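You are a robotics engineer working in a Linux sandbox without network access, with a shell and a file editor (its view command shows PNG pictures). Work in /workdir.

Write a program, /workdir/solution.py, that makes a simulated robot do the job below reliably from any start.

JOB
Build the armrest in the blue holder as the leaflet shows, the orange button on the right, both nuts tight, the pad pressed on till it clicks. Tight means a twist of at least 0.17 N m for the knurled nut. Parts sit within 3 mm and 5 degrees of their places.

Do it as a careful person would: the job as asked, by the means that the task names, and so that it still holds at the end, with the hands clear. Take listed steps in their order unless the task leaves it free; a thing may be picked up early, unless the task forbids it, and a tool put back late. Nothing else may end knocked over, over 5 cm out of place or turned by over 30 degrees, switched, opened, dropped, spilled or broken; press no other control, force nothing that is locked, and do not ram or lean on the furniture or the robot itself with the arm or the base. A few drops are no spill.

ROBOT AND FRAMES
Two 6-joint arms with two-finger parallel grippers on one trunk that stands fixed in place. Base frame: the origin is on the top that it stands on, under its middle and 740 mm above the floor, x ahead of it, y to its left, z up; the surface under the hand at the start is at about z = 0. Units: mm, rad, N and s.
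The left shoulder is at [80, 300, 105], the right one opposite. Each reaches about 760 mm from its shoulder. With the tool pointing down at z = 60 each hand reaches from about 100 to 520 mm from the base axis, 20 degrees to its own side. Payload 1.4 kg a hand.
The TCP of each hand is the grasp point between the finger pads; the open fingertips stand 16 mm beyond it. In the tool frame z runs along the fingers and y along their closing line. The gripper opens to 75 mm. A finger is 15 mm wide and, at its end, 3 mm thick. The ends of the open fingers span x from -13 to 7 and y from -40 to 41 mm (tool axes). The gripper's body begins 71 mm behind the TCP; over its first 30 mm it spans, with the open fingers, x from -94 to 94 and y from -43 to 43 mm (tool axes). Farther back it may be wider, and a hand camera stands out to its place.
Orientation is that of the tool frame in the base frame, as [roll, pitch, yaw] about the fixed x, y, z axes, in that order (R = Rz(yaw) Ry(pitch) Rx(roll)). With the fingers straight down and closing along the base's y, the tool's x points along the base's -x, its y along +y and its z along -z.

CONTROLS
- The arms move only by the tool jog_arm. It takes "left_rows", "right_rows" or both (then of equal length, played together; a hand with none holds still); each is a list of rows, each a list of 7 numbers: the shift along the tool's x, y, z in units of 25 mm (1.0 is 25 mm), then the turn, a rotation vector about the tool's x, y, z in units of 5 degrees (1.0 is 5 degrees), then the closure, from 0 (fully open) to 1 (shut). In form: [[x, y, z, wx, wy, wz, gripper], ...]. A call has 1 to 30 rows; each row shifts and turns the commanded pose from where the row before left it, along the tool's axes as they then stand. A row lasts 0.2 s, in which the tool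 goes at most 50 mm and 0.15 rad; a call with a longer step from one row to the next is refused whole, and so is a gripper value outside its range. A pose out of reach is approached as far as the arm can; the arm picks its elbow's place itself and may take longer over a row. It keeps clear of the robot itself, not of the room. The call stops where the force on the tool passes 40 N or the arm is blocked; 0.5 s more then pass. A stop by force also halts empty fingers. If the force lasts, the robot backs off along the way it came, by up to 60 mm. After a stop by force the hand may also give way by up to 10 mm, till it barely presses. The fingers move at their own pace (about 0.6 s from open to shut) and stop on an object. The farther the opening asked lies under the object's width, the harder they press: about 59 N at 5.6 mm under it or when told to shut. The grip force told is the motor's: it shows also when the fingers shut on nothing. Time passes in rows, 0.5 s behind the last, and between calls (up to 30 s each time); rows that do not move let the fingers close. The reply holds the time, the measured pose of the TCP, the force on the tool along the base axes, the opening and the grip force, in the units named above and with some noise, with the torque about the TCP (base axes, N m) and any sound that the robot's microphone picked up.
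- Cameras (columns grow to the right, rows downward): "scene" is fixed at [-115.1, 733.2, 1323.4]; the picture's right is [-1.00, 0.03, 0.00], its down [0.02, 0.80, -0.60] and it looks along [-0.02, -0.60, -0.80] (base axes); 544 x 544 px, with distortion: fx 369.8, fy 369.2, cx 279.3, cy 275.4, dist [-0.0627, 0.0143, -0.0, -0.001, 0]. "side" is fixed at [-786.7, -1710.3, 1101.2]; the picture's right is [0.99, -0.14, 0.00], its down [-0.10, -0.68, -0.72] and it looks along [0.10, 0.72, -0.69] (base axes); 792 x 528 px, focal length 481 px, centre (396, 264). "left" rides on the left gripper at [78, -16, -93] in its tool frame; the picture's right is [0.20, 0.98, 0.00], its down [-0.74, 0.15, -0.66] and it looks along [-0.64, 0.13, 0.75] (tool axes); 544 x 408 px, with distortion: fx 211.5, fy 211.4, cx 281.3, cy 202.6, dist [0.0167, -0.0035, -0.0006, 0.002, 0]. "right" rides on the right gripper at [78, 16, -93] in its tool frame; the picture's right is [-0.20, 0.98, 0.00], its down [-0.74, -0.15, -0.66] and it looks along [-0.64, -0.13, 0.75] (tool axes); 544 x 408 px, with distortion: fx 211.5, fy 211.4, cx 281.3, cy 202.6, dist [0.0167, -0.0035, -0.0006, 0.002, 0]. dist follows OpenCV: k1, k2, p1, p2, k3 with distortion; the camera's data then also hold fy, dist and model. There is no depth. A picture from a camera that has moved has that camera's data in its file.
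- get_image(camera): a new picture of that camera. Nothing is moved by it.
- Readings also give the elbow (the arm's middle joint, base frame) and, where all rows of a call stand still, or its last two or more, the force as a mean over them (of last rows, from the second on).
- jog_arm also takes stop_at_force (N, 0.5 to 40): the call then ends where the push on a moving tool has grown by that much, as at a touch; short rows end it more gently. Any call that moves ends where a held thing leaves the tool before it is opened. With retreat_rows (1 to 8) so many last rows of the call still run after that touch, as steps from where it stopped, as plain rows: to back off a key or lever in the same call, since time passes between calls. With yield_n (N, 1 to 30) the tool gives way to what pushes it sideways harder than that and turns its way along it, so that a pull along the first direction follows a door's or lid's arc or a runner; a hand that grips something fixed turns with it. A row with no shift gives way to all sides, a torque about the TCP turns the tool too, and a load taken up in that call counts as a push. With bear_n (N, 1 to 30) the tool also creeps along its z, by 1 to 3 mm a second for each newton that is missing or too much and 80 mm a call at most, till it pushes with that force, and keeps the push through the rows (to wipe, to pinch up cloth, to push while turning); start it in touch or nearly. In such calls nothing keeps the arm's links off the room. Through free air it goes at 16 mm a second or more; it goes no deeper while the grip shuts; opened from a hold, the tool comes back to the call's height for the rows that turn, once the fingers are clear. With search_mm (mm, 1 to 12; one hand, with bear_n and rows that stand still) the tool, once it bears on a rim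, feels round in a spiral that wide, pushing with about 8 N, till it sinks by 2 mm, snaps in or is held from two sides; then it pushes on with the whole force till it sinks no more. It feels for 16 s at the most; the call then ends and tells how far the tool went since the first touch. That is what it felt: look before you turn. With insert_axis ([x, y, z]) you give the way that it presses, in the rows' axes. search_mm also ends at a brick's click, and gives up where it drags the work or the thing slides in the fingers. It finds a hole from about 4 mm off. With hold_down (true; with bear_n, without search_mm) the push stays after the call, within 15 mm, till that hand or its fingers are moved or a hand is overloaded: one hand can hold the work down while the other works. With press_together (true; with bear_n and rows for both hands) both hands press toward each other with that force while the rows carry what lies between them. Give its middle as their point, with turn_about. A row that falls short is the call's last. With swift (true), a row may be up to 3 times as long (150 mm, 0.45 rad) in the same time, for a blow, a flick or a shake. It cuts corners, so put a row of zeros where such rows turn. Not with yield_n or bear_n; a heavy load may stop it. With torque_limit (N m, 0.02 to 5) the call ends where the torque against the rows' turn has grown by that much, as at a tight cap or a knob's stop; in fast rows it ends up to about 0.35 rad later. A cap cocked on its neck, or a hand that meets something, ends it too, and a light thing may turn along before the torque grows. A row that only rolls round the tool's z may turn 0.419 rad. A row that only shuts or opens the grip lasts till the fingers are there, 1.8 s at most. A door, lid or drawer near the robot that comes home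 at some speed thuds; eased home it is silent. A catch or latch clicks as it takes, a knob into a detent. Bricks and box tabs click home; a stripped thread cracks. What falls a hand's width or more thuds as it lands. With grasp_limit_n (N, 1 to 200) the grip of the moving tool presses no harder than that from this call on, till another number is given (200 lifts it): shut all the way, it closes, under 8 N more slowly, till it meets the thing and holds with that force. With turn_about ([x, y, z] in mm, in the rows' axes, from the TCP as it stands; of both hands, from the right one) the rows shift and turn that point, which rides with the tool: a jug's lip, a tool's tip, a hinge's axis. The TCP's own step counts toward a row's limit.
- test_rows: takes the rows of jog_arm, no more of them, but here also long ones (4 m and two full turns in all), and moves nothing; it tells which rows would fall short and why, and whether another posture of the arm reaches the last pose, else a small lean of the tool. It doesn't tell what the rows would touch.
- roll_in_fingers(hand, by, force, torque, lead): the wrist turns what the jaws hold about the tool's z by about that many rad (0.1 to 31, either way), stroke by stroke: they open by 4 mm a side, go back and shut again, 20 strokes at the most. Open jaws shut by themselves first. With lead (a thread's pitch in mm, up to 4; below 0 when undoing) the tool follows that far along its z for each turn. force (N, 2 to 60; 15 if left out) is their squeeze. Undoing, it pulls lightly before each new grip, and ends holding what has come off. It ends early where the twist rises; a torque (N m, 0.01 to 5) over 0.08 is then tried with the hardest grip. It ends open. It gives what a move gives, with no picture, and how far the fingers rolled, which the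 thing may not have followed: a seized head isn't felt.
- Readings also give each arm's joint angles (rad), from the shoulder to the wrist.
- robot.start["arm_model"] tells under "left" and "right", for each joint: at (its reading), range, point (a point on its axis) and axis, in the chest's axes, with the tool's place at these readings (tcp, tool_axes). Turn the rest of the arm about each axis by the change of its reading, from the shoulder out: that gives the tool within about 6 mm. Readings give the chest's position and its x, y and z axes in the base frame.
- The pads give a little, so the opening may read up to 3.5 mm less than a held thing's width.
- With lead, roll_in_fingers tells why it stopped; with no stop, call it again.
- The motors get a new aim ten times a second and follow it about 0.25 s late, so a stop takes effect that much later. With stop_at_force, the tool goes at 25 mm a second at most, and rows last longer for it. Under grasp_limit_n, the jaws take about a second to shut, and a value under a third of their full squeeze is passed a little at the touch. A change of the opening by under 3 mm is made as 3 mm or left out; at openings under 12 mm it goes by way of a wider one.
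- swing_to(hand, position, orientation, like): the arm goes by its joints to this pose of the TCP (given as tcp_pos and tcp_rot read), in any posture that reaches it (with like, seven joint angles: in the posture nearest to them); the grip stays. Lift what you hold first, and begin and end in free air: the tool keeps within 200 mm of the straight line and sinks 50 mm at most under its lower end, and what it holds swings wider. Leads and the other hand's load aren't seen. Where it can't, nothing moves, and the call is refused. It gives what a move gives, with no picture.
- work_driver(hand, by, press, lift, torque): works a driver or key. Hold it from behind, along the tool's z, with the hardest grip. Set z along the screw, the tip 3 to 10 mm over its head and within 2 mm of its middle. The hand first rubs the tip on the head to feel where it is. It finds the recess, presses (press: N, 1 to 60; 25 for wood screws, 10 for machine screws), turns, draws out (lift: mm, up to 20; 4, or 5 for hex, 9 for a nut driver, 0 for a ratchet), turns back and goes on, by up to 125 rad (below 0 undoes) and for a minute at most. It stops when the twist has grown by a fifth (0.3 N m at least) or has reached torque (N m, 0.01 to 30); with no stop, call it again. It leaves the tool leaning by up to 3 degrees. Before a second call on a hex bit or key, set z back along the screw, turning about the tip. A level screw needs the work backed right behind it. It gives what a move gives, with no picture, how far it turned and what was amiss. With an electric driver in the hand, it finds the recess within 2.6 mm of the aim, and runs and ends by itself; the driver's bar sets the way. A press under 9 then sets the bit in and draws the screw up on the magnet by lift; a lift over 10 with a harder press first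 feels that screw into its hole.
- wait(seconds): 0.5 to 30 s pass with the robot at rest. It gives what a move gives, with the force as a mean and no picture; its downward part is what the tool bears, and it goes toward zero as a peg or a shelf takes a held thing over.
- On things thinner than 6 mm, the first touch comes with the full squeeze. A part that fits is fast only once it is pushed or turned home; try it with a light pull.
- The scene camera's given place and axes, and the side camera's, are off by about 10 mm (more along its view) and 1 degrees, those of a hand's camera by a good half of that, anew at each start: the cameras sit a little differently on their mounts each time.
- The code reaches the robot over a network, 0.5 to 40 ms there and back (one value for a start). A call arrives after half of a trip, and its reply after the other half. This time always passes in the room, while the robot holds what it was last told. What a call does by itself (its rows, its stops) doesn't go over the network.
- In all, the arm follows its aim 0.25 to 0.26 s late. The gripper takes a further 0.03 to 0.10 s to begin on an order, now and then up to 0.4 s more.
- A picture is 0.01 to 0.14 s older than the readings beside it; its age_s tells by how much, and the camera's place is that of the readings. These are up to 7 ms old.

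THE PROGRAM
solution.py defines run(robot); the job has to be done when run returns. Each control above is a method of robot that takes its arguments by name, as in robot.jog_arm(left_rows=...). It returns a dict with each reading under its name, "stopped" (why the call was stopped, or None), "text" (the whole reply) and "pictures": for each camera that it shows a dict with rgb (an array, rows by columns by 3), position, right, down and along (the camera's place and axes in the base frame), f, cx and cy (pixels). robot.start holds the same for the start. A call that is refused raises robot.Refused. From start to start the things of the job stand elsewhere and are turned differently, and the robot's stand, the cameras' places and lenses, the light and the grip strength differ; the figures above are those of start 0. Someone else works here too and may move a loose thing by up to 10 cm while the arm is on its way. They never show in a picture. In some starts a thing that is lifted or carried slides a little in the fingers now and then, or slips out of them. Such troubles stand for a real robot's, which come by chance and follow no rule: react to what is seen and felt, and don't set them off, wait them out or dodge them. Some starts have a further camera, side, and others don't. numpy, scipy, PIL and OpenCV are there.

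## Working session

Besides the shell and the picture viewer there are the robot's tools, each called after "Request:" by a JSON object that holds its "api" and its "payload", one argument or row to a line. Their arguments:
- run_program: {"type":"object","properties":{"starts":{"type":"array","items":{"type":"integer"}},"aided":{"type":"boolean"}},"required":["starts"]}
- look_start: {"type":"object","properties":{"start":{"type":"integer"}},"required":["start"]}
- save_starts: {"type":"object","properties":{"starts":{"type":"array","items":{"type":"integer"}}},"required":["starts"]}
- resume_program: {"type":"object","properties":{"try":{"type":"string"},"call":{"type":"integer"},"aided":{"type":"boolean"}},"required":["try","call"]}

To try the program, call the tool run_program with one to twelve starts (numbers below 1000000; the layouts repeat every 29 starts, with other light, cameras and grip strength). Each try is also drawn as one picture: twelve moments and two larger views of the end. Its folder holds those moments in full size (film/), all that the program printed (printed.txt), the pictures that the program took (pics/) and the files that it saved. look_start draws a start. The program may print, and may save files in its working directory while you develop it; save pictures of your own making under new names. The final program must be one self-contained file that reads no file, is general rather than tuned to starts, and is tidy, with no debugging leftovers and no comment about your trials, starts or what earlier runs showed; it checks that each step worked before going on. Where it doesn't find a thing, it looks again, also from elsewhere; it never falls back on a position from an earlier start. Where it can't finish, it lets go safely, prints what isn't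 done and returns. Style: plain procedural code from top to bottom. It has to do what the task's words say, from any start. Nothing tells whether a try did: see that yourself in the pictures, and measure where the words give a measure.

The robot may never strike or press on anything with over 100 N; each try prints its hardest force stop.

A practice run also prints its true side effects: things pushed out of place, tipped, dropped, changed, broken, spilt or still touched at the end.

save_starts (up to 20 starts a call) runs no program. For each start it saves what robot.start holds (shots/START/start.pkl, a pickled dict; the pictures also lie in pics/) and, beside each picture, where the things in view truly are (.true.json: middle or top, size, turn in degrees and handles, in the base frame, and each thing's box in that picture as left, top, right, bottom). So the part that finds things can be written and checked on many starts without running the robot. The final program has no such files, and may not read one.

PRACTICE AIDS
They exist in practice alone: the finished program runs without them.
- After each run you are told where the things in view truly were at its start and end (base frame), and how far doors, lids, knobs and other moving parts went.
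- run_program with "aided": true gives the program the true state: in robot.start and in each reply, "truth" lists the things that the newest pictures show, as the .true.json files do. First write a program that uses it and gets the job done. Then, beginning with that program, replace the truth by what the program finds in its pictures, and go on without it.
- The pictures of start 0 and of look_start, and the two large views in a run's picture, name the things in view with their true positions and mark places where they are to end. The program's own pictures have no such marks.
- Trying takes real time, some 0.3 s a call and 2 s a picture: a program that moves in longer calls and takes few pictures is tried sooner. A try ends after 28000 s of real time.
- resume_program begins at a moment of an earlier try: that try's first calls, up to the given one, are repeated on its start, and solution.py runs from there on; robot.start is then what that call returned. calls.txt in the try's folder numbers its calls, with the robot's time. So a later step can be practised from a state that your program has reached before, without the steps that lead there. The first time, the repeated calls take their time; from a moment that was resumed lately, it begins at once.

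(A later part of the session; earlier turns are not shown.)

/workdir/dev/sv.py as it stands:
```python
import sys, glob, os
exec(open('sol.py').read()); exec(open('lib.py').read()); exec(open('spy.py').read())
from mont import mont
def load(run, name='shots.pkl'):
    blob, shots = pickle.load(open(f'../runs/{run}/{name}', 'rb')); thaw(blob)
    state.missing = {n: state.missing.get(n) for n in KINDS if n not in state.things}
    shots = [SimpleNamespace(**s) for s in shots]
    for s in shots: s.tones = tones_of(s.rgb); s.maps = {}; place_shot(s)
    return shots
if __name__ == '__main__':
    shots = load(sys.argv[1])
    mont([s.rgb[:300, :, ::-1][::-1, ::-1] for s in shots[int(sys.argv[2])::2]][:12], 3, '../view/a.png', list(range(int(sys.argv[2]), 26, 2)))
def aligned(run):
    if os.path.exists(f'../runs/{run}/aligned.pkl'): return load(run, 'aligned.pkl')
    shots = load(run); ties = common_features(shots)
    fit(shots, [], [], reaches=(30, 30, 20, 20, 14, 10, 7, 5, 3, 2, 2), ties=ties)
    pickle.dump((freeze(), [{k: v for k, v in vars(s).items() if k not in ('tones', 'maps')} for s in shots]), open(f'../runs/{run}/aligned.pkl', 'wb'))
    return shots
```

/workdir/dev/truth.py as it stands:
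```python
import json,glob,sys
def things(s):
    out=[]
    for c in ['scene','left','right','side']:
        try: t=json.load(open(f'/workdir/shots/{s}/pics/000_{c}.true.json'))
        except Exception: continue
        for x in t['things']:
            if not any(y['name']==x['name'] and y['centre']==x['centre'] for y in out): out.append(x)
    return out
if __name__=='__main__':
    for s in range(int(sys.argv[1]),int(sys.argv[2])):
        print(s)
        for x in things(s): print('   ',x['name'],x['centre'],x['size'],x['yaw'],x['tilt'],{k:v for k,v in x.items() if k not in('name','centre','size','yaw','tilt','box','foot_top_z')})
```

```bash
cd /workdir; cat src/j_nuts.py src/k_job.py; cat dev/x_job.py dev/spy.py dev/lib.py dev/build.py
```

```text
# ---------------------------------------------------------------- tightening a nut

PITCH, THREAD_LENGTH, NUT_OPENING = 1., 6., 34.
FIRM_TWIST = .27


def plan_strokes(nut):
    """The hand and the hold, and the headings between which it can turn the nut farthest in one stroke."""
    headings, best = -np.arange(72) * 5 * DEG, SimpleNamespace(sweep=30 * DEG, hand=None)
    lowest = carry(state.things["cover"].pose, (0, 0, 27))[2]
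    for hand, lean in itertools.product(HANDS, (38, 45, 52, 60)):
        R = pointing(0, lean * DEG)
        hold = frame(9 * UP - R @ (-1, 0, 11.5), R)
        tools = frame(nut.pose[:3, 3] + UP * (lowest - nut.pose[2, 3]), turn(2, headings)) @ hold
        path = ((0, 0), (0, THREAD_LENGTH), (25, THREAD_LENGTH))
        able = awkwardness(hand, tools, path, NUT_OPENING, standing(nut)) < RISKY
        runs = np.argmin([np.roll(able, -i) for i in range(60)], 0)
        sweep = (runs.max() - 1) * 5 * DEG
        if sweep > best.sweep + 3 * DEG:
            best = SimpleNamespace(hand=hand, hold=hold, first=headings[runs.argmax()], sweep=sweep)
    if best.hand is None:
        raise Trouble("no hand can turn the nut")
    return best


def stroke(plan, centre, first, last, sink=0.):
    """Turns the hand about the nut between two shares of its sweep; returns the twist that the motors feel."""
    shares = np.linspace(first, last, int(abs(last - first) * plan.sweep / .12) + 2)[1:]
    places = centre - sink * UP * np.linspace(0, 1, len(shares) + 1)[1:, None]
    q = solve_joints(plan.hand, frame(places, turn(2, plan.first - shares * plan.sweep)) @ plan.hold)
    if joint_margin(plan.hand, q).min() < 0 or drive(plan.hand, motor_angles(plan.hand, q), free=last < first):
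        raise Trouble("the hand was stopped while turning the nut")
    return state.reading[plan.hand + "_ft_torque"][2]


def tighten(nut):
    """Runs the nut down its stud stroke by stroke until it resists firmly."""
    plan = plan_strokes(nut)
    hand, arm = plan.hand, state.arms[plan.hand]
    start = frame(R=turn(2, plan.first)) @ plan.hold
    park(OTHER[hand])
    arm.closure = 1 - NUT_OPENING / FULL_OPENING
    travel(hand, solve_joints(hand, backed(shifted(start, nut.pose[:3, 3]), 25)))
    fit([take(hand)], [nut], [(1.5, 1.5, .7, .5, .5, .1)])
    centre, turns, twists, near_end = nut.pose[:3, 3], 0., [], False
    for _ in range(int(10 * 2 * np.pi / plan.sweep)):
        steer(hand, shifted(start, centre), GRIP_TOLERANCE * 1.2)
        if not 18.5 < set_fingers(hand, 0) < 24:
            back_off(hand, NUT_OPENING, 25)
            raise Trouble("the nut is not between the fingers")
        sink = PITCH * plan.sweep / (2 * np.pi) * (turns < THREAD_LENGTH / PITCH)
        shares = np.linspace(0, 1, 8 if near_end else 2)
        firm = False
        for first, last in zip(shares, shares[1:]):
            twists.append(stroke(plan, centre, first, last, sink + (turns < .7)))
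            extra = twists[-1] - np.median(twists[:8])
            firm = near_end and extra > FIRM_TWIST
            if firm:
                break
        across = arm.pose[:3, 1] * (1, 1, 0)
        centre = centre - sink * UP + .5 * across * ((carry(arm.pose @ inverse(plan.hold), np.zeros(3)) - centre) @ across)
        turns += last * plan.sweep / (2 * np.pi)
        near_end = extra > .09 or turns > THREAD_LENGTH / PITCH + .3
        print("  stroke", round(turns, 2), twists[-1], arm.opening, centre, state.robot.n)
        set_fingers(hand, NUT_OPENING)
        if firm:
            break
        stroke(plan, centre, 1, 0)
    back_off(hand, NUT_OPENING, 25)
    nut.pose = frame(centre)
    if not firm:
        raise Trouble("the nut does not get tight")


# ---------------------------------------------------------------- pressing a part home

FINGERTIP, PRESS_OPENING = np.array([5., 0., 15.6]), 8.


def press(thing, point, forces):
    """Presses down on a point of the thing with the fingertips, ever harder until it clicks; returns whether it did."""
    leans, yaws = (angles.ravel() * DEG for angles in np.meshgrid((25, 32, 40, 50, 60), np.arange(0, 360, 10)))
    R = pointing(yaws, leans)
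    tools = frame(carry(thing.pose, point) - R @ FINGERTIP, R)
    costs = np.array([awkwardness(hand, tools, ((0, 4), (0, 16)), PRESS_OPENING, standing(thing)) + leans for hand in HANDS])
    if not np.isfinite(costs.min()):
        raise Trouble(f"no hand can press on the {thing.name}")
    side, best = np.unravel_index(costs.argmin(), costs.shape)
    hand, tool, clicks = HANDS[side], tools[best], state.clicks
    park(OTHER[hand])
    set_fingers(hand, PRESS_OPENING)
    travel(hand, solve_joints(hand, shifted(tool, UP * 15)))
    steer(hand, shifted(tool, UP * 3), GRIP_TOLERANCE)
    low, pushing = motor_angles(hand, solve_joints(hand, shifted(tool, UP * -2))), 0
    for force in (0, *forces):
        stopped = drive(hand, np.array([low] * 3), free=False, push=np.linspace(pushing, force, 4)[1:])
        pushing = 0 if stopped else force
        print("  press", force, state.reading[hand + "_ft_force"], gap(tool, state.arms[hand].pose)[:3], state.clicks - clicks)
        if stopped or state.clicks > clicks:
            break
    if pushing:
        drive(hand, np.array([low] * 4), free=False, push=np.linspace(pushing, 0, 5)[1:])
    glide(hand, gap(state.arms[hand].pose, shifted(tool, UP * 15)))
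    return state.clicks > clicks


# ---------------------------------------------------------------- the job

def step(name, base, place, turned, entry, play, stop):
    """A part's seat on its base. The two meet entry mm above the seat, with that much play; the hand lets go at stop."""
    return SimpleNamespace(name=name, base=base, seat=frame(place, turn(2, turned * DEG)), entry=entry, play=play, stop=stop)


STEPS = {step.name: step for step in (
    step("bracket", "holder", (0, 0, 11.7), 0, entry=31, play=1.3, stop=0),
    step("sleeve", "bracket", (0, 0, 48), -90, entry=117, play=1., stop=28),
    step("column", "bracket", (0, 0, 88), -90, entry=77, play=1., stop=41),
    step("button", "column", (BUTTON_X, 0, 79), 0, entry=22, play=1.5, stop=3),
    step("spring", "button", (0, 0, 30), 0, entry=7.2, play=1., stop=1),
    step("cover", "column", (0, 0, 99), 0, entry=36, play=.9, stop=0),
    step("first nut", "column", (STUD_X, 0, 130), 0, entry=5, play=.7, stop=0),
    step("second nut", "column", (-STUD_X, 0, 130), 0, entry=5, play=.7, stop=0),
    step("pad", "cover", (0, 0, 22.7), 0, entry=14.3, play=1., stop=1))}


def seat_of(name):
    """Where the part is to go."""
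    step = STEPS[name]
    return (seat_of(step.base) if step.base in STEPS and step.base not in state.fitted else state.things[step.base].pose) @ step.seat


def approach_of(name):
    """Where the hand lets go of a part, and from how far above it comes."""
    step = STEPS[name]
    return shifted(seat_of(name), UP * step.stop), step.entry + 12 - step.stop


def scene_at(name):
    """The other things as they will stand when this part's turn comes."""
    due = [earlier for earlier in list(STEPS)[:list(STEPS).index(name)] if earlier not in state.fitted]
    return [new_thing(thing.name, seat_of(thing.name)) if thing.name in due else thing for thing in standing(state.things[name])]


def take_up(name, aside):
    """Picks a loose part up; returns the hand if the grip suits the seat, or else sets the part down elsewhere."""
    thing = state.things[name]
    move = plan_move(thing, *approach_of(name), scene_at(name) if aside else [])
    print("move", name, move.hand, round(move.cost, 1), move.width, None if move.goal is None else move.goal[:3, 3], move.hold[2, :3])
    pick_up(thing, move)
    if move.goal is None:
        return move.hand
    return set_on_table(move.hand, move.goal)


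def risk_of(thing, things):
    """The cost of the easiest grip on a loose part, where it stands or at its seat, whichever is worse."""
    choices, (goal, rise) = grips(thing.shape), approach_of(thing.name)
    return max(hold_costs(thing.shape, choices, thing.pose, things).min(), hold_costs(thing.shape, choices, goal, things, rise).min())


def in_the_way(name):
    """The name of a loose part that has to be moved first, since it hinders this one or would be shut in later."""
    thing = state.things[name]
    loose = [other for other in standing(thing) if other.name in STEPS and other.name not in state.fitted]
    path = shifted(seat_of(name), UP * np.linspace(0, STEPS[name].entry + 12, 4)[:, None])
    hindered = risk_of(thing, standing(thing)) > RISKY
    for other in loose:
        choices = grips(other.shape)
        now, later = (hold_costs(other.shape, choices, other.pose, things).min() for things in (standing(other), scene_at(other.name)))
        if np.isfinite(now) and (room_to([other], carry(path, thing.shape.outline), 0., -np.inf).min() < 12 or later > now + RISKY
                                 or hindered and risk_of(thing, standing(thing, other)) < RISKY):
            return other.name
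    return None


def pin_is_covered(shots):
    """Whether the button's pin looks much paler than its head, as it does with the spring round it."""
    button, redness = state.things["button"], []
    for points in (circle(0, 0, 34.5, 3), circle(0, 0, 27, 25)):
        views = [(shot, *project(shot, carry(button.pose, points))) for shot in shots]
        redness.append(np.median(np.concatenate([sample(colours_of(shot), pixels[None])[0, seen, 1] for shot, pixels, seen in views])))
    print("  pin", redness)
    return redness[0] < .6 * redness[1]


def is_seated(step, released):
    """Looks whether a part that was let go of in that pose has come to rest on its seat."""
    base, seats = state.things[step.base], spun(SHAPES[KINDS[step.name]], seat_of(step.name))
    seat = inverse(base.pose) @ seats[(seats[:, :3, 0] @ released[:3, 0]).argmax()]
    thing = new_thing(step.name, base.pose @ seat)
    remember(thing)
    for hand in (None, *sorted(HANDS, key=lambda hand: norm(base.pose[:3, 3] - FOOT[hand]))):
        thing.pose = base.pose @ seat
        shots = look_over(hand, carry(thing.pose, thing.shape.outline), (120, 220), 3, thing) if hand else [take(h) for h in HANDS]
        for shot in shots:
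            if support([shot], base)[0] < .6:
                align(shot, base)
        fit(shots, [thing, base], [(2, 2, 4, 1, 1, 1), ON_SEAT], drift=LOOSE_ARM)
        off, (shown, length) = gap(base.pose @ step.seat, thing.pose)[:3], support(shots, thing)
        print("  seated", step.name, off, np.array((shown, length)))
        if length > 3 * thing.shape.reach and norm(off) < 3 and (pin_is_covered(shots) if thing.shape.coiled else shown > .52):
            return True
    forget(thing, [thing.pose[:3, 3]])
    return False


def fit_part(step):
    """Puts a part on its seat; after a mishap it is put down or sought, and taken anew."""
    for _ in range(14):
        hand = None
        for name in list(state.missing):
            seek(name)
        try:
            inspect(step.name)
            obstacle = in_the_way(step.name)
            if obstacle:
                inspect(obstacle)
            hand = take_up(obstacle or step.name, aside=bool(obstacle))
            if hand:
                thing = state.arms[hand].load
                checkpoint(step.name + "_held")
                guide_on(hand, step)
        except Trouble as trouble:
            print(f"Trying again: {trouble}.")
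            empty_hands()
        if hand and norm((thing.pose - seat_of(step.name))[:2, 3]) < 25 and is_seated(step, thing.pose):
            return state.fitted.append(step.name)
    raise Trouble(f"the {step.name} could not be fitted")


def empty_hands():
    """Puts down whatever a hand holds."""
    for hand in HANDS * 4:
        try:
            if state.arms[hand].load:
                put_down(hand)
        except Trouble as trouble:
            print(f"Trying again: {trouble}.")
    if any(arm.load for arm in state.arms.values()):
        raise Trouble("a part cannot be put down")


def press_pad():
    for x in (0, 60, -60, 0):
        if press(state.things["pad"], (x, 0, 31), (12, 19, 25, 30, 35, 40)):
            return
    raise Trouble("the pad does not click")


def run(robot):
    connect(robot)
    to_do = list(STEPS)
    try:
        survey()
        for step in STEPS.values():
            fit_part(step)
            if KINDS[step.name] == "nut":
                tighten(state.things[step.name])
            if step.name == "pad":
                press_pad()
            to_do.remove(step.name)
    except Trouble as trouble:
        print(f"Stopped because {trouble}. Not done: {', '.join(to_do)}.")
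        empty_hands()
    for hand in HANDS:
        park(hand)
def save_shots(shots, name='shots.pkl'):
    pickle.dump((freeze(), [{k: v for k, v in vars(s).items() if k not in ('tones', 'maps')} for s in shots]), open(name, 'wb'))
def report(name, found, _r=report):
    if 'holder' in state.things and state.robot.n > 60: _r(name, found)
_find = find
def find(shots, name, region=WHOLE_TABLE, **kw):
    if state.robot.n > 60: save_shots(shots, f'find_{state.robot.n}_{name[:3]}.pkl')
    return _find(shots, name, region, **kw)
_stock = take_stock
def take_stock(shots):
    save_shots(shots); _stock(shots)
    print(' '.join(f"{n[:3]} {support(shots, x)[0]:.2f}" + ('L' if x.spread is LOOSE else '') + (f' t{np.arccos(x.pose[2,2])/DEG:.0f}' if x.pose[2, 2] < .99 else '') + ';' for n, x in state.things.items() if n != 'wall'), 'MISSING', list(state.missing))
def run(robot):
    import resource, sys, re
    out, sys.stdout = sys.stdout, open('log.txt', 'w', buffering=1)
    try:
        if RESUME:
            state.robot = Spy(robot); state.robot.n = thaw(RESUME); note(robot.start)
        else:
            connect(Spy(robot)); state.done = []; survey(); checkpoint('survey')
        for step in STEPS.values():
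            if step.name in state.done: continue
            if globals().get('UNTIL') == step.name: return
            held = [h for h in HANDS if state.arms[h].load]
            if held:
                thing = state.arms[held[0]].load; guide_on(held[0], step)
                if is_seated(step, thing.pose): state.fitted.append(step.name)
            if step.name not in state.fitted:
                fit_part(step)
                if KINDS[step.name] in ('nut', 'pad'): checkpoint(step.name + '_loose')
            if KINDS[step.name] == "nut": tighten(state.things[step.name])
            if step.name == "pad": press_pad()
            state.done.append(step.name); checkpoint(step.name)
        for hand in HANDS: park(hand)
        print('ALL DONE')
    except Exception: traceback.print_exc(file=__import__('sys').stdout)
    finally:
        dump(); sys.stdout = out; L = open('log.txt').read().split('\n')
        print(' / '.join(l.strip().replace('Trying again: the ', '')[:70] for l in L if re.match(r'Trying|   STOP|   SOUND|   SHORT|REFUSED|ALL|.*(Error|Trouble)', l))[-700:])
        print('done', len(state.done), 'calls', state.robot.n, 'cpu', round(time.process_time()), 'MB', resource.getrusage(resource.RUSAGE_SELF).ru_maxrss // 1024)
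import base64, zlib, traceback
class Spy:
    """counts and logs the calls"""
    def __init__(s, robot, n=0): s.r, s.n, s.start, s.Refused = robot, n, robot.start, robot.Refused
    def __getattr__(s, name):
        def call(**kw):
            try: r = getattr(s.r, name)(**kw)
            except s.r.Refused as e:
                print('REFUSED', name, e); raise
            s.n += 1
            if name != 'get_image':
                if r.get('stopped'): print('   STOP', s.n, r['stopped'])
                if 'out of reach' in r['text']: print('   SHORT', s.n, r['text'][r['text'].find('out of reach'):].split('\n')[0])
                for l in r['text'].split('\n'):
                    if 'leant' in l: print('   SOUND', s.n, l)
                i = r['text'].find('heard:')
                if i >= 0: print('   SOUND', s.n, r['text'][i:i + 100].split('\n')[0])
            LOG.append(dict(n=s.n, name=name, kw=kw, r={k: v for k, v in r.items() if k != 'pictures'}))
            return r
        return call
def freeze():
    things = {k: {**vars(t), 'shape': [n for n, s in SHAPES.items() if s is t.shape][0]} for k, t in state.things.items()}
    arms = {h: {**vars(a), 'load': a.load and a.load.name, 'stance': None} for h, a in state.arms.items()}
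    extra = {k: v for k, v in vars(state).items() if k not in ('robot', 'things', 'arms', 'shots', 'reading')}
    return pickle.dumps((getattr(state.robot, 'n', 0), things, arms, extra))
def thaw(blob):
    n, things, arms, extra = pickle.loads(blob)
    state.things = {k: SimpleNamespace(**{**t, 'shape': SHAPES[t['shape']]}) for k, t in things.items()}
    state.arms = {h: SimpleNamespace(**{**a, 'load': a['load'] and state.things[a['load']]}) for h, a in arms.items()}
    vars(state).update(extra)
    return n
def checkpoint(name):
    open(f'ck_{name.replace(" ", "_")}.pkl', 'wb').write(freeze()); print('== checkpoint', name, 'call', state.robot.n, 't', state.reading['t'], 'cpu', round(time.process_time()))
_take, _fit = take, fit
def take(hand):
    s = _take(hand); s.n = getattr(state.robot, 'n', 0); return s
FITS = []
def fit(shots, things, spreads, *a, **kw):
    if a: kw["reaches"] = a[0]
    rec = None
    if len(shots) <= 2 and kw.get('drift') != (.01, .01):
        rec = dict(state=freeze(), shots=pickle.dumps([{k: v for k, v in vars(s).items() if k not in ('rgb', 'tones', 'colours', 'maps')} for s in shots]), things=[getattr(t, 'name', '') for t in things], spreads=spreads, kw={k: v for k, v in kw.items() if k != 'others'}, n=getattr(shots[-1], 'n', 0))
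    out = _fit(shots, things, spreads, **kw)
    if rec: rec['after'] = [t.pose for t in things]; rec['drift'] = {h: s.drift for h, s in shots[-1].stances.items()}; FITS.append(rec)
    return out
LAGS = []
_learn = learn_lag
def learn_lag(hand, command, ways, moved):
    a = state.arms[hand]; LAGS.append(dict(hand=hand, command=command, ways=ways, moved=moved, motors=a.motors, burden=a.burden, load=a.load and a.load.name, lag=a.lag, n=state.robot.n))
    _learn(hand, command, ways, moved)
def dump(): pickle.dump((LOG, FITS), open('log.pkl', 'wb')); pickle.dump(LAGS, open('lags.pkl', 'wb'))
import pickle, time
LOG = []
ERR0 = {'left': np.r_[np.array([1.67, .39, -.05, -2.55, .54, -.88]) * DEG, USUAL_ERRORS[6:18], -4.37, -.46, -6.56, np.array([.07, -.15, .22]) * DEG, -3.42, -.78, 2.03, -.06 * DEG, -.78 * DEG, 0],
        'right': np.r_[np.array([-2.04, .04, .25, 2.27, -2.17, -.28]) * DEG, USUAL_ERRORS[6:18], -3.95, -2.48, 2.3, np.array([-.2, -.41, -.03]) * DEG, 1.92, -1.98, -2.8, -.12 * DEG, -.59 * DEG, 0]}
TRUE0 = inverse(frame((.3, -1.63, 0), turn(2, 1.406 * DEG)))
NAMES = {'arm bracket': 'bracket', 'guide sleeve': 'sleeve', 'arm column': 'column', 'height button': 'button', 'button spring': 'spring', 'head cover': 'cover',
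         'knurled nut': 'nut', 'arm pad': 'pad', 'column stand': 'stand', 'fittings board': 'board', 'leaflet': 'leaflet'}
np.set_printoptions(precision=2, suppress=True, linewidth=170)
def truth_things(truth):
    out = {}
    if isinstance(truth, dict): truth = truth['things']
    for t in truth:
        k = NAMES[t['name']]; sh = SHAPES[k]
        R = turn(2, (t['yaw'] + (90 if k == 'bracket' else 0)) * DEG)
        name = k if k != 'nut' or 'nut' not in out else 'nut2'
        out[name] = SimpleNamespace(name=name, shape=sh, pose=frame(np.array(t['centre']) - R @ sh.middle, R), hand=None)
    return out
def dump(): pickle.dump(LOG, open('log.pkl', 'wb'))
def load_shots(L):
    """shots from a log of pictures with readings"""
    out = []; rb = state.robot
    for x in L:
        if x['kind'] != 'pic': continue
        note(x['rd'])
        for h in HANDS: state.arms[h].way = x['way'][h]
        state.robot = SimpleNamespace(get_image=lambda camera: {'pictures': {camera: x['pic']}})
        out.append(take(x['c'])); out[-1].what = x.get('what')
    state.robot = rb
    return out
def draw(shot, things, s=2, others=None, crop=None):
    im = cv2.resize((255 * (shot.rgb[:FREE_ROWS + 10, :, ::-1] / 255.) ** .8).astype(np.uint8), None, fx=s, fy=s, interpolation=cv2.INTER_CUBIC)
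    for t in things:
        idx, o = visible_edges(shot, t)
        if not len(idx): continue
        m = match_edges(shot, t, idx, 2)
        for p, off, bel in zip(m.pixels, m.offset, m.belief):
            col = (0, 255, 0) if abs(off) < .7 and bel > .4 else (255, 120, 0) if bel <= .4 else (0, 0, 255)
            cv2.circle(im, tuple(((p + .5) * s * 16 - 8).round().astype(int)), 14, col, -1, cv2.LINE_AA, 4)
    if crop is not None:
        c = (project(shot, crop[0][None])[0][0] + .5) * s
        im = cv2.getRectSubPix(im, (int(crop[1] * s), int(crop[2] * s)), tuple(c.round()))
    return im[::-1, ::-1].copy()

def report(name, found):
    txt = ''
    for x in found[:3]:
        txt += f" | {carry(x.pose, x.shape.middle).round().astype(int)} y{heading(x.pose)/DEG:.0f} t{np.arccos(min(x.pose[2,2],1))/DEG:.0f}{'L' * (x.spread is LOOSE)} c{x.colour:.2f} s{x.support:.2f} m{x.merit:.2f}"
    print(f'  {name:10s} {time.process_time():.0f}', txt)
"""build.py [extra dev files...] [ck=path] [NAME=value]: concatenates src/*.py (+ dev files) into solution.py and dev/sol.py"""
import sys,glob,os,pickle
os.chdir('/workdir')
src=''.join(open(f).read() for f in sorted(glob.glob('src/*.py')))
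open('dev/sol.py','w').write(src)
args=sys.argv[1:]
if args==['final']: open('solution.py','w').write(src)
elif args:
    extra='\n\nRESUME = None\n'
    for a in args:
        if a.startswith('ck='):
            b=open(a[3:],'rb').read(); extra+=f'RESUME = {b!r}\n'; print('resume call',pickle.loads(b)[0])
        elif '=' in a: extra+=a+'\n'
    extra+=''.join('\n\n'+open('dev/'+f).read() for f in args if '=' not in f)
    open('solution.py','w').write(src+extra)
```

View /workdir/start0/pics/000_scene.png

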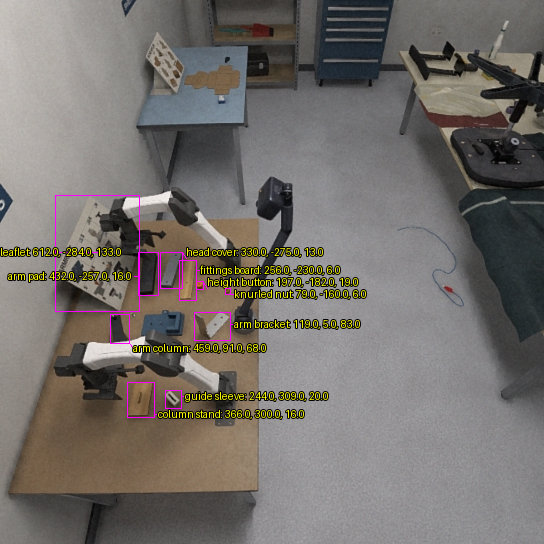

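```bash
cd /workdir; python dev/build.py; cd dev; export OPENBLAS_NUM_THREADS=1; time PYTHONPATH=/workdir/dev python /tmp/t.py; cat feas.py; cat d2.py; cat rc.py; cat ed.py
```

```text
from sv import *
import resource
def load_state(run):
    for f in ('found.pkl','ck_survey.pkl'):
        p=f'../runs/{run}/{f}'
        if os.path.exists(p):
            b=open(p,'rb').read()
            thaw(b if f[0]=='c' else pickle.loads(b)[0]); break
    state.missing={}; state.fitted=[]; state.stopovers={}
    for a in state.arms.values(): a.q=PARKED
if __name__=='__main__':
  for run in sys.argv[1:]:
    load_state(run); out=[]; T0=time.process_time()
    for name,step in STEPS.items():
        txt=name[:3]+':'
        if name not in state.things: out.append(txt+'-'); continue
        for k in range(6):
            ob=in_the_way(name); n=ob or name; st=STEPS[n]
            try: m=plan_move(state.things[n],*approach_of(n),scene_at(n) if ob else [])
            except Trouble as e: txt+='NONE('+str(e)[:7]+')'; break
            txt+=(f'[{ob}]' if ob else '')+f"{m.hand[0]}{m.cost:.0f}"
            if m.goal is None: txt+=f"w{m.width:.0f}x{carry(m.hold,(0,0,6))[0]:.0f}l{np.degrees(np.arccos(-m.hold[2,2])):.0f}"; break
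            state.things[n].pose=m.goal; txt+='>'
        state.things[name].pose=seat_of(name); state.fitted.append(name)
        if 'nut' in name:
            try: p=plan_strokes(state.things[name]); txt+=f'/{p.hand[0]}{p.sweep/DEG:.0f}'
            except Trouble: txt+='/NONE'
        out.append(txt)
    print(int(run.split('start')[1])%29,state.things['holder'].pose[:2,3].round(),' '.join(out),f'{time.process_time()-T0:.0f}s',resource.getrusage(resource.RUSAGE_SELF).ru_maxrss//1024,flush=True)
import sys; sys.argv=sys.argv[:1]
from diag import *
shots=load('031_start120','find_129_bra.pkl'); find(shots,'bracket',around(state.missing['bracket'],20),least=.4,sure=1)
for a in state.arms.values(): a.q=PARKED
t=state.things['bracket']; print(t.pose.round(2)); print(why(t,t.pose,40))
"""rc.py RUN:n[:k] ... crops round the first thing of logged fits"""
exec(open('replay.py').read().split("if __name__")[0])
def recs(run):
    d=rundir(run); return d,pickle.load(open(d+'/log.pkl','rb'))[1]
def after(d,rec):
    shots,things=restore(d,rec)
    for t,p in zip(things,rec['after']): t.pose=p
    for h,x in rec['drift'].items(): shots[-1].stances[h].drift=x
    return [place_shot(s) for s in shots],things
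if __name__=='__main__':
    ims=[];lab=[]; half=int(os.environ.get('H',40)); z=float(os.environ.get('Z',2.4))
    for a in sys.argv[1:]:
        r,s,ns=a.split(':'); d,F=recs(r+':'+s)
        for n in ns.split(','):
            shots,things=after(d,[f for f in F if f['n']<=int(n)][-1])
            for sh in shots:
                ims.append(draw(sh,things,s=z,crop=(carry(pose_in(sh,things[0]),things[0].shape.middle),2*half,2*half))); lab.append(f'{s} {sh.n} {sh.hand[0]}')
    mont(ims,int(os.environ.get('C',8)),'../view/a.png',lab)
import os; os.chdir('/workdir')
def sub(f,a,b,n=1):
    f='src/'+f if '/' not in f else f
    s=open(f).read(); assert s.count(a)>=1,(f,a); open(f,'w').write(s.replace(a,b) if n==0 else s.replace(a,b,n))
def swap(f,start,end,new):
    f='src/'+f if '/' not in f else f
    s=open(f).read(); a=s.index(start); b=s.index(end,a+1) if end else len(s); open(f,'w').write(s[:a]+new+s[b:])Traceback (most recent call last):
  File "/tmp/t.py", line 1, in <module>
    exec(open('rc.py').read().split("if __name__=='__main__':\n    ims")[0])
    ~~~~^^^^^^^^^^^^^^^^^^^^^^^^^^^^^^^^^^^^^^^^^^^^^^^^^^^^^^^^^^^^^^^^^^^^
  File "<string>", line 2, in <module>
  File "<string>", line 3, in <module>
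  File "<string>", line 10, in <module>
ModuleNotFoundError: No module named 'cv2'

real	0m0.078s
user	0m0.062s
sys	0m0.012s
```

```bash
cd /workdir/dev; echo $PYTHONPATH; export OPENBLAS_NUM_THREADS=1; cp /tmp/t.py tt.py; time python tt.py; python d2.py
```

```text
  pin [np.float32(0.3856117), np.float32(0.3308795)]
  pin [np.float32(-0.030464767), np.float32(0.32891375)]
  pin [np.float32(0.39340097), np.float32(0.34821492)]
  pin [np.float32(0.07354398), np.float32(0.3512165)]
  pin [np.float32(0.37857947), np.float32(0.333968)]
  pin [np.float32(-0.04304351), np.float32(0.31882703)]
  pin [np.float32(0.4133442), np.float32(0.33942646)]
  pin [np.float32(0.091419905), np.float32(0.33746028)]
31:117 561*:-15 567*:-20 740*:-6 742:-2 744:-3 751:3 753:4 772:1 774:-11 782:-7 784:-6 800:-2 804*:-22 806*:-8 808*:-20 810*:-14 831*:-10 841:5 843*:-6
31:122 277*:-36 279*:-10 417:4 503*:-3 505:-9 507*:-7
31:116 407*:-9 409:2
31:127 994*:-8
  bracket    2  | [158 210  62] y166 t90 c0.52 s0.76 m0.34 | [145 239  81] y-70 t0 c0.47 s0.38 m0.18 | [158 225  82] y110 t0 c0.47 s0.34 m0.16
[[ -0.     0.94  -0.34 186.79]
 [  0.     0.34   0.94 132.54]
 [  1.     0.    -0.     3.71]
 [  0.     0.     0.     1.  ]]
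lw6:n14 m0.13 robot2.71 l15 | lw40:n0 m0.21 table-3.37 l0 | lw50:n1 m0.07 robot3.58 l15 | rw6:n4 m0.24 robot1.98 l25 | rw40:m-0.63 | rw50:n2 m0.64 holder1.77 l50
real	0m1.610s
user	0m1.332s
sys	0m0.183s
```

```bash
cd /workdir/dev; export OPENBLAS_NUM_THREADS=1; (python feas.py 028_start{0,4,13,17,24,26} 031_start116 031_start117 > /tmp/f1.txt 2>&1 &  python feas.py 029_start{59,60,64,66,69} 031_start{120,122,127} > /tmp/f2.txt 2>&1; wait); cat /tmp/f1.txt /tmp/f2.txt
```

```text
0 [276.  -3.] bra:l12>r6w6x0l70 sle:l5w54x-0l45 col:l9>r5w40x-2l50 but:r4w28x-3l40 spr:l3w11x3l40 cov:r4w47x-1l40 fir:r8>r5w22x-1l35/r100 sec:l5w22x4l40/l100 pad:r5w58x-1l40 42s 303
4 [287. -50.] bra:r6w6x0l35 sle:l5w54x-0l45 col:r8>l4w40x2l50 but:l4w28x1l45 spr:l4w11x-4l35 cov:r4w47x1l40 fir:r8w22x-5l40/r95 sec:r3w22x-1l45/l105 pad:r6w58x-1l45 27s 303
13 [274. 100.] bra:l12>r6w6x0l90 sle:r7w54x-0l50 col:l15>l10>r5w40x-2l50 but:r3w28x-1l45 spr:l3w11x-4l40 cov:r4w47x1l40 fir:r45>l5w22x4l35/r115 sec:r9>l5w22x2l35/l80 pad:r4w58x1l45 60s 303
17 [276.  -1.] bra:l59>l4w6x0l55 sle:r5w24x10l45 col:l4w40x2l50 but:r4w28x-4l50 spr:r3w11x4l40 cov:r9>r4w47x1l40 fir:r6w22x-3l30/r100 sec:r5w22x-2l35/l100 pad:r4w58x-1l40 47s 304
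24 [ 258. -165.] bra:r5w6x-0l35 sle:r8>r5w54x-0l35 col:r9>l4w40x2l50 but:r5w28x-1l75 spr:r5w11x3l40 cov:l4w47x1l45 fir:r6w22x-3l30/r85 sec:r6w22x-3l30/l95 pad:r8>l4w58x1l45 32s 304
26 [269. 100.] bra:l4w6x0l45 sle:l4w54x-0l45 col:l10>r5w40x-2l50 but:r3w28x4l40 spr:l3w11x3l40 cov:r4w47x-1l40 fir:l4w22x-4l40/r115 sec:l5w22x3l40/l80 pad:r4w58x-1l40 31s 304
0 [277.  -3.] bra:r7>l4w6x0l65 sle:l5w54x-0l45 col:l9>r5w40x-2l50 but:r4w28x4l40 spr:l3w11x-5l40 cov:r4w47x1l40 fir:r9>r5w22x4l35/r100 sec:l5w22x-1l40/l100 pad:r5w58x-1l40 40s 304
1 [272.   2.] bra:[button]r7>l11>l4w6x0l55 sle:r4w54x-0l45 col:l4w40x2l50 but:r4w28x4l45 spr:l3w11x-4l40 cov:r4w47x1l40 fir:r9>r5w22x4l35/r100 sec:l5w22x0l35/l105 pad:r4w58x1l45 40s 304
1 [271.   3.] bra:[button]l7>l11>r6w6x0l50 sle:r4w54x-0l45 col:l4w40x2l50 but:l4w28x-4l45 spr:l3w11x-3l40 cov:r4w47x-1l40 fir:r10>r5w22x-2l35/r100 sec:l4w22x-3l35/l105 pad:r5w58x1l45 40s 279
2 [ 278. -103.] bra:l12>r6w6x0l45 sle:l5w24x-10l45 col:l12>l7>l4w40x2l50 but:r5w28x4l50 spr:l4w11x0l85 cov:l4w47x1l40 fir:r6w22x4l35/r80 sec:r8>r5w22x-4l35/l110 pad:r8>l4w58x-1l45 40s 279
6 [277. 200.] bra:l5w6x-0l50 sle:l5w54x-0l40 col:l17>r13w40x53l50 but:r3w28x-2l45 spr:l3w11x-3l40 cov:r8w47x61l45 fir:l5w22x1l35/r110 sec:l3w22x-1l55/l65 pad:r11w58x-71l45 31s 279
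8 [274.  -3.] bra:r11>l4w6x0l60 sle:l4w54x-0l45 col:l49>r5w40x-2l50 but:r3w28x-3l50 spr:l4w11x-1l40 cov:r4w47x-1l40 fir:r5w22x-1l35/r100 sec:r3w22x1l50/l100 pad:r4w58x-1l40 44s 279
11 [266.   0.] bra:l12>r6w6x0l65 sle:r4w54x-0l45 col:l13>r8>r5w40x-2l50 but:r4w28x-1l40 spr:l4w11x-0l40 cov:r4w47x1l40 fir:l9w22x-3l55/r105 sec:r46>r5w22x-1l35/l100 pad:r4w58x-1l40 65s 310
4 [287. -52.] bra:r6w6x0l35 sle:l5w54x-0l45 col:r8>l4w40x2l50 but:l4w28x-4l45 spr:l4w11x5l35 cov:r4w47x1l40 fir:r5w22x-3l35/r95 sec:r3w22x-2l40/l110 pad:r6w58x1l45 29s 310
6 [278. 201.] bra:l5w6x-0l50 sle:l5w54x-0l40 col:l17>r13w40x53l50 but:r3w28x-0l45 spr:r3w11x-3l40 cov:r8w47x61l45 fir:l5w22x-3l35/r110 sec:l4w22x-1l45/l65 pad:r11w58x-71l45 35s 310
11 [266.  -0.] bra:l12>r6w6x0l65 sle:r4w54x-0l45 col:l13>l9>l4w40x2l50 but:r4w28x2l40 spr:l3w11x-1l40 cov:r4w47x1l40 fir:r69w22x2l50/r105 sec:l8w22x-3l55/l100 pad:r4w58x1l40 62s 318
```

```bash
cd /workdir; python dev/build.py lib.py spy.py x_job.py
```

```text
(no output)
```

Request:
{"api": "run_program", "payload": {
  "starts": [118,121,123,125,139,140]
}}

```text
start 118: the program ran to its end; ended at 334 s after 170 calls; force stops 0; side effects: none; picture: runs/032_start118/film.png
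truly, at the start (base frame, mm): arm bracket middle [142.0, 99.0, 83.0], turned 84.0 degrees; guide sleeve middle [214.0, -6.0, 20.0], turned -132.0 degrees; arm column middle [227.0, 330.0, 18.0], turned -83.0 degrees; height button middle [346.0, -211.0, 19.0], turned -42.0 degrees; head cover middle [432.0, 52.0, 13.0], turned 74.0 degrees; arm pad middle [412.0, -389.0, 16.0], turned -96.0 degrees; column stand middle [346.0, 246.0, 16.0], turned -52.0 degrees; leaflet middle [592.0, -404.0, 133.0], turned -94.0 degrees; fittings board middle [202.0, -211.0, 6.0], turned -90.0 degrees
truly, at the end (base frame, mm): arm bracket middle [142.0, 99.0, 83.0], turned 84.0 degrees; guide sleeve middle [214.0, -6.0, 20.0], turned -132.0 degrees; arm column middle [227.0, 330.0, 18.0], turned -83.0 degrees; height button middle [346.0, -211.0, 19.0], turned -42.0 degrees; head cover middle [432.0, 52.0, 13.0], turned 74.0 degrees; arm pad middle [412.0, -389.0, 16.0], turned -96.0 degrees; column stand middle [346.0, 246.0, 16.0], turned -52.0 degrees; fittings board middle [202.0, -211.0, 6.0], turned -90.0 degrees
raise Trouble(f"the {name} is nowhere to be seen") / <run_path>.Trouble: the spring is nowhere to be seen
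done 0 calls 170 cpu 103 MB 574

start 121: the program ran to its end; ended at 1582 s after 984 calls; force stops 0; side effects: none; picture: runs/032_start121/film.png
truly, at the start (base frame, mm): arm bracket middle [511.0, 195.0, 83.0], turned 37.0 degrees; guide sleeve middle [167.0, 369.0, 20.0], turned 74.0 degrees; arm column middle [221.0, 478.0, 80.0], turned -171.0 degrees; height button middle [344.0, 0.0, 19.0], turned -101.0 degrees; head cover middle [330.0, -146.0, 13.0], turned -89.0 degrees; knurled nut middle [63.0, -97.0, 6.0], turned -57.0 degrees; arm pad middle [433.0, -129.0, 16.0], turned -79.0 degrees; column stand middle [246.0, 423.0, 16.0], turned -95.0 degrees; leaflet middle [605.0, -180.0, 133.0], turned -90.0 degrees; fittings board middle [256.0, -130.0, 6.0], turned -90.0 degrees
truly, at the end (base frame, mm): arm bracket middle [335.0, 100.0, 95.0], turned -91.0 degrees; guide sleeve middle [276.0, 101.0, 80.0], turned -90.0 degrees; arm column middle [276.0, 100.0, 168.0], turned -92.0 degrees; height button middle [274.0, 53.0, 198.0], turned -160.0 degrees; head cover middle [276.0, 100.0, 211.0], turned -92.0 degrees; knurled nut middle [667.0, 38.0, 11.0], turned -25.0 degrees; arm pad middle [433.0, -129.0, 16.0], turned -79.0 degrees; leaflet middle [605.0, -180.0, 133.0], turned -90.0 degrees; fittings board middle [256.0, -130.0, 6.0], turned -90.0 degrees
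eat. / Trying again: no hand can take the second nut to its seat. / Trying again: no hand can take the second nut to its seat. / Trying again: no hand can take the second nut to its seat. / Trying again: no hand can take the second nut to its seat. / Trying again: no hand can take the second nut to its seat. / Trying again: no hand can take the second nut to its seat. / Trying again: no hand can take the second nut to its seat. / second nut is not where it was. / Trying again: no hand can take the second nut to its seat. / Trying again: no hand can take the second nut to its seat. / raise Trouble(f"the {step.name} could not be fitted") / <run_path>.Trouble: the second nut could not be fitted
done 7 calls 984 cpu 292 MB 504

start 123: the program ran to its end; ended at 1654 s after 873 calls; force stops 0; side effects: none; picture: runs/032_start123/film.png
truly, at the start (base frame, mm): arm bracket middle [122.0, 175.0, 83.0], turned -29.0 degrees; guide sleeve middle [231.0, 264.0, 20.0], turned -93.0 degrees; arm column middle [598.0, 311.0, 18.0], turned 106.0 degrees; height button middle [226.0, 39.0, 19.0], turned 62.0 degrees; button spring middle [493.0, 136.0, 6.0], turned 103.0 degrees; head cover middle [348.0, -118.0, 13.0], turned -97.0 degrees; arm pad middle [445.0, -134.0, 16.0], turned -96.0 degrees; column stand middle [444.0, 287.0, 16.0], turned -89.0 degrees; leaflet middle [621.0, -194.0, 133.0], turned -92.0 degrees; fittings board middle [256.0, -130.0, 6.0], turned -90.0 degrees
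truly, at the end (base frame, mm): arm bracket middle [335.0, 100.0, 95.0], turned -91.0 degrees; guide sleeve middle [277.0, 100.0, 80.0], turned -91.0 degrees; arm column middle [277.0, 101.0, 168.0], turned -92.0 degrees; height button middle [276.0, 54.0, 198.0], turned 152.0 degrees; head cover middle [276.0, 101.0, 211.0], turned -92.0 degrees; knurled nut middle [112.0, -184.0, 6.0], turned 167.0 degrees; arm pad middle [445.0, -134.0, 16.0], turned -96.0 degrees; fittings board middle [256.0, -130.0, 6.0], turned -90.0 degrees
out of reach, approached as far as the arm can: row 4 (row 4 / left hand met something. / SHORT 811 out of reach, approached as far as the arm can: row 4 (row 4 / left hand met something. / SHORT 826 out of reach, approached as far as the arm can: row 4 (row 4 / left hand met something. / SHORT 840 out of reach, approached as far as the arm can: row 2 (row 2 / left hand met something. / SHORT 856 out of reach, approached as far as the arm can: row 4 (row 4 / left hand met something. / SHORT 872 out of reach, approached as far as the arm can: row 1 (row 1 / left hand met something. / raise Trouble(f"the {step.name} could not be fitted") / <run_path>.Trouble: the second nut could not be fitted
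done 7 calls 873 cpu 275 MB 570

start 125: the program ran to its end; ended at 1611 s after 1097 calls; force stops 0; side effects: none; picture: runs/032_start125/film.png
truly, at the start (base frame, mm): arm bracket middle [153.0, 136.0, 83.0], turned 14.0 degrees; guide sleeve middle [451.0, 199.0, 20.0], turned -125.0 degrees; arm column middle [468.0, 293.0, 68.0], turned 171.0 degrees; height button middle [328.0, 3.0, 19.0], turned -137.0 degrees; head cover middle [337.0, -162.0, 13.0], turned 100.0 degrees; knurled nut middle [239.0, -45.0, 6.0], turned -31.0 degrees; arm pad middle [431.0, -140.0, 16.0], turned -92.0 degrees; column stand middle [366.0, 400.0, 16.0], turned -90.0 degrees; leaflet middle [605.0, -134.0, 133.0], turned -86.0 degrees; fittings board middle [124.0, -82.0, 6.0], turned -75.0 degrees
truly, at the end (base frame, mm): arm bracket middle [334.0, 100.0, 95.0], turned -91.0 degrees; guide sleeve middle [276.0, 100.0, 80.0], turned -90.0 degrees; arm column middle [276.0, 100.0, 168.0], turned -91.0 degrees; height button middle [275.0, 54.0, 198.0], turned -100.0 degrees; head cover middle [276.0, 100.0, 211.0], turned 89.0 degrees; knurled nut middle [275.0, 25.0, 229.0], turned -115.0 degrees; arm pad middle [276.0, 100.0, 233.0], turned -91.0 degrees; column stand middle [366.0, 400.0, 16.0], turned -90.0 degrees
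sleeve is not where it was. / sleeve is not where it was. / column does not go onto the bracket. / column does not go onto the bracket. / column does not go onto the bracket. / cover cannot be lined up. / cover cannot be lined up. / SHORT 1022 out of reach, approached as far as the arm can: row 1 (row  / SHORT 1028 out of reach, approached as far as the arm can: row 1 (row  / SOUND 1094 heard: snap / ALL DONE
done 9 calls 1097 cpu 227 MB 552

start 139: the program ran to its end; ended at 1524 s after 942 calls; force stops 0; side effects: none; picture: runs/032_start139/film.png
truly, at the start (base frame, mm): arm bracket middle [142.0, 56.0, 83.0], turned 151.0 degrees; guide sleeve middle [565.0, 95.0, 20.0], turned 36.0 degrees; arm column middle [343.0, -20.0, 80.0], turned 50.0 degrees; button spring middle [366.0, 120.0, 6.0], turned -51.0 degrees; head cover middle [344.0, -260.0, 13.0], turned -95.0 degrees; arm pad middle [441.0, -250.0, 16.0], turned -98.0 degrees; column stand middle [366.0, 300.0, 16.0], turned -90.0 degrees; fittings board middle [256.0, -230.0, 6.0], turned -90.0 degrees; leaflet middle [612.0, -302.0, 133.0], turned -89.0 degrees
truly, at the end (base frame, mm): arm bracket middle [335.0, 0.0, 95.0], turned -91.0 degrees; guide sleeve middle [277.0, 0.0, 80.0], turned 90.0 degrees; arm column middle [277.0, 1.0, 168.0], turned -91.0 degrees; height button middle [275.0, -46.0, 198.0], turned 60.0 degrees; head cover middle [277.0, 0.0, 211.0], turned -91.0 degrees; arm pad middle [277.0, 0.0, 233.0], turned -91.0 degrees
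bracket does not go onto the holder. / STOP 782 stopped in row 5 (right hand): the held thing left the tool;  / right arm was stopped on its way. / pad has slipped out of the fingers. / pad is held in a way that does not suit its place. / pad is held in a way that does not suit its place. / pad is held in a way that does not suit its place. / SOUND 939 heard: snap / ALL DONE
done 9 calls 942 cpu 196 MB 499

start 140: the program ran to its end; ended at 316 s after 143 calls; force stops 0; side effects: ar sleeve is still touched; picture: runs/032_start140/film.png
truly, at the start (base frame, mm): arm bracket middle [223.0, -28.0, 83.0], turned 125.0 degrees; guide sleeve middle [34.0, -144.0, 20.0], turned -25.0 degrees; arm column middle [171.0, 126.0, 68.0], turned 37.0 degrees; height button middle [350.0, -258.0, 13.0], turned -51.0 degrees; button spring middle [366.0, -192.0, 6.0], turned 49.0 degrees; head cover middle [337.0, 79.0, 13.0], turned 172.0 degrees; knurled nut middle [433.0, -217.0, 6.0], turned -4.0 degrees; knurled nut middle [543.0, -387.0, 6.0], turned -97.0 degrees; arm pad middle [539.0, -214.0, 16.0], turned -49.0 degrees; fittings board middle [345.0, -350.0, 6.0], turned -55.0 degrees; leaflet middle [698.0, -138.0, 133.0], turned -43.0 degrees; column stand middle [48.0, 123.0, 16.0], turned -57.0 degrees
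truly, at the end (base frame, mm): arm bracket middle [308.0, -116.0, 95.0], turned -45.0 degrees; guide sleeve middle [33.0, -142.0, 58.0], turned -24.0 degrees; arm column middle [171.0, 126.0, 68.0], turned 37.0 degrees; height button middle [350.0, -258.0, 13.0], turned -51.0 degrees; button spring middle [366.0, -192.0, 6.0], turned 49.0 degrees; head cover middle [337.0, 79.0, 13.0], turned 172.0 degrees; knurled nut middle [433.0, -217.0, 6.0], turned -4.0 degrees; knurled nut middle [543.0, -387.0, 6.0], turned -97.0 degrees; arm pad middle [539.0, -214.0, 16.0], turned -49.0 degrees; column stand middle [48.0, 123.0, 16.0], turned -57.0 degrees; fittings board middle [345.0, -350.0, 6.0], turned -55.0 degrees
SOUND 6 the left forearm leant on something, up to 39 N / SOUND 8 the left forearm leant on something, up to 21 N / SHORT 58 out of reach, approached as far as the arm can: row 11 (row 1 / Trying again: no free way for the right arm. / Trying again: no free way for the right arm. / Trying again: no free way for the right arm. / Trying again: no free way for the right arm. / Trying again: no free way for the right arm. / raise Trouble(f"no free way for the {hand} arm") / <run_path>.Trouble: no free way for the right arm / raise Trouble("a part cannot be put down") / <run_path>.Trouble: a part cannot be put down
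done 1 calls 143 cpu 160 MB 481
```

```bash
cd /workdir; for s in 118 140; do echo == $s; cut -c1-220 runs/032_start$s/log.txt | tail -45; done
```

```text
== 118
lea 0.52; hol 0.76; pad 0.95; col 0.73 t86; cov 0.85; boa 0.78; sta 0.75; bra 0.81; but 0.77; sle 0.81; fir 0.89; sec 0.88; MISSING ['spring']
  spring     79  | [363 -50   6] y98 t0 c0.49 s0.40 m0.20 | [364 -49   6] y-127 t90 c0.49 s0.43 m0.18
== checkpoint survey call 74 t 143.6 cpu 79
  spring     90  | [364 -51   6] y-63 t0 c0.54 s0.34 m0.18 | [362 -50   6] y-94 t90 c0.57 s0.32 m0.16 | [  6 370   5] y22 t90 c0.42 s0.35 m0.13
  spring     103  | [221 369   6] y-74 t0 c0.47 s0.27 m0.13 | [221 371   6] y103 t90 c0.50 s0.27 m0.12 | [167 633   5] y125 t90 c0.37 s0.33 m0.11
Traceback (most recent call last):
  File "solution.py", line 2216, in run
    fit_part(step)
    ~~~~~~~~^^^^^^
  File "solution.py", line 2025, in fit_part
    seek(name)
    ~~~~^^^^^^
  File "solution.py", line 1504, in seek
    raise Trouble(f"the {name} is nowhere to be seen")
<run_path>.Trouble: the spring is nowhere to be seen
== 140
  width 23.2 [-1.33  0.28  0.01  0.    0.01 -0.01]
  in hand 0.89 [-0.99 -0.04 -0.49  0.33 -0.01  0.13] 139
Trying again: no free way for the right arm.
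  in hand 0.89 [ 0.03 -0.09  0.    0.02  0.02  0.15] 140
Trying again: no free way for the right arm.
  in hand 0.9 [-0.   -0.01 -0.03 -0.09 -0.02  0.14] 141
Trying again: no free way for the right arm.
  in hand 0.9 [ 0.02  0.   -0.05  0.04 -0.04 -0.03] 142
Trying again: no free way for the right arm.
  in hand 0.89 [-0.05  0.05  0.09 -0.07  0.03 -0.05] 143
Trying again: no free way for the right arm.
Traceback (most recent call last):
  File "solution.py", line 2031, in fit_part
    hand = take_up(obstacle or step.name, aside=bool(obstacle))
  File "solution.py", line 1965, in take_up
    return set_on_table(move.hand, move.goal)
  File "solution.py", line 1687, in set_on_table
    thing, spot = arm.load, hover(hand, spot, 25)
                            ~~~~~^^^^^^^^^^^^^^^^
  File "solution.py", line 1677, in hover
    travel(hand, q[joint_margin(hand, q) > .02][0])
    ~~~~~~^^^^^^^^^^^^^^^^^^^^^^^^^^^^^^^^^^^^^^^^^
  File "solution.py", line 612, in travel
    waypoints = [motor_angles(hand, waypoint) for waypoint in route(hand, q)]
                                                              ~~~~~^^^^^^^^^
  File "solution.py", line 605, in route
    return route(hand, goal, wanted / 2)
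  File "solution.py", line 605, in route
    return route(hand, goal, wanted / 2)
  File "solution.py", line 606, in route
    raise Trouble(f"no free way for the {hand} arm")
<run_path>.Trouble: no free way for the right arm

During handling of the above exception, another exception occurred:

Traceback (most recent call last):
  File "solution.py", line 2216, in run
    fit_part(step)
    ~~~~~~~~^^^^^^
  File "solution.py", line 2038, in fit_part
    empty_hands()
    ~~~~~~~~~~~^^
  File "solution.py", line 2053, in empty_hands
    raise Trouble("a part cannot be put down")
<run_path>.Trouble: a part cannot be put down
```

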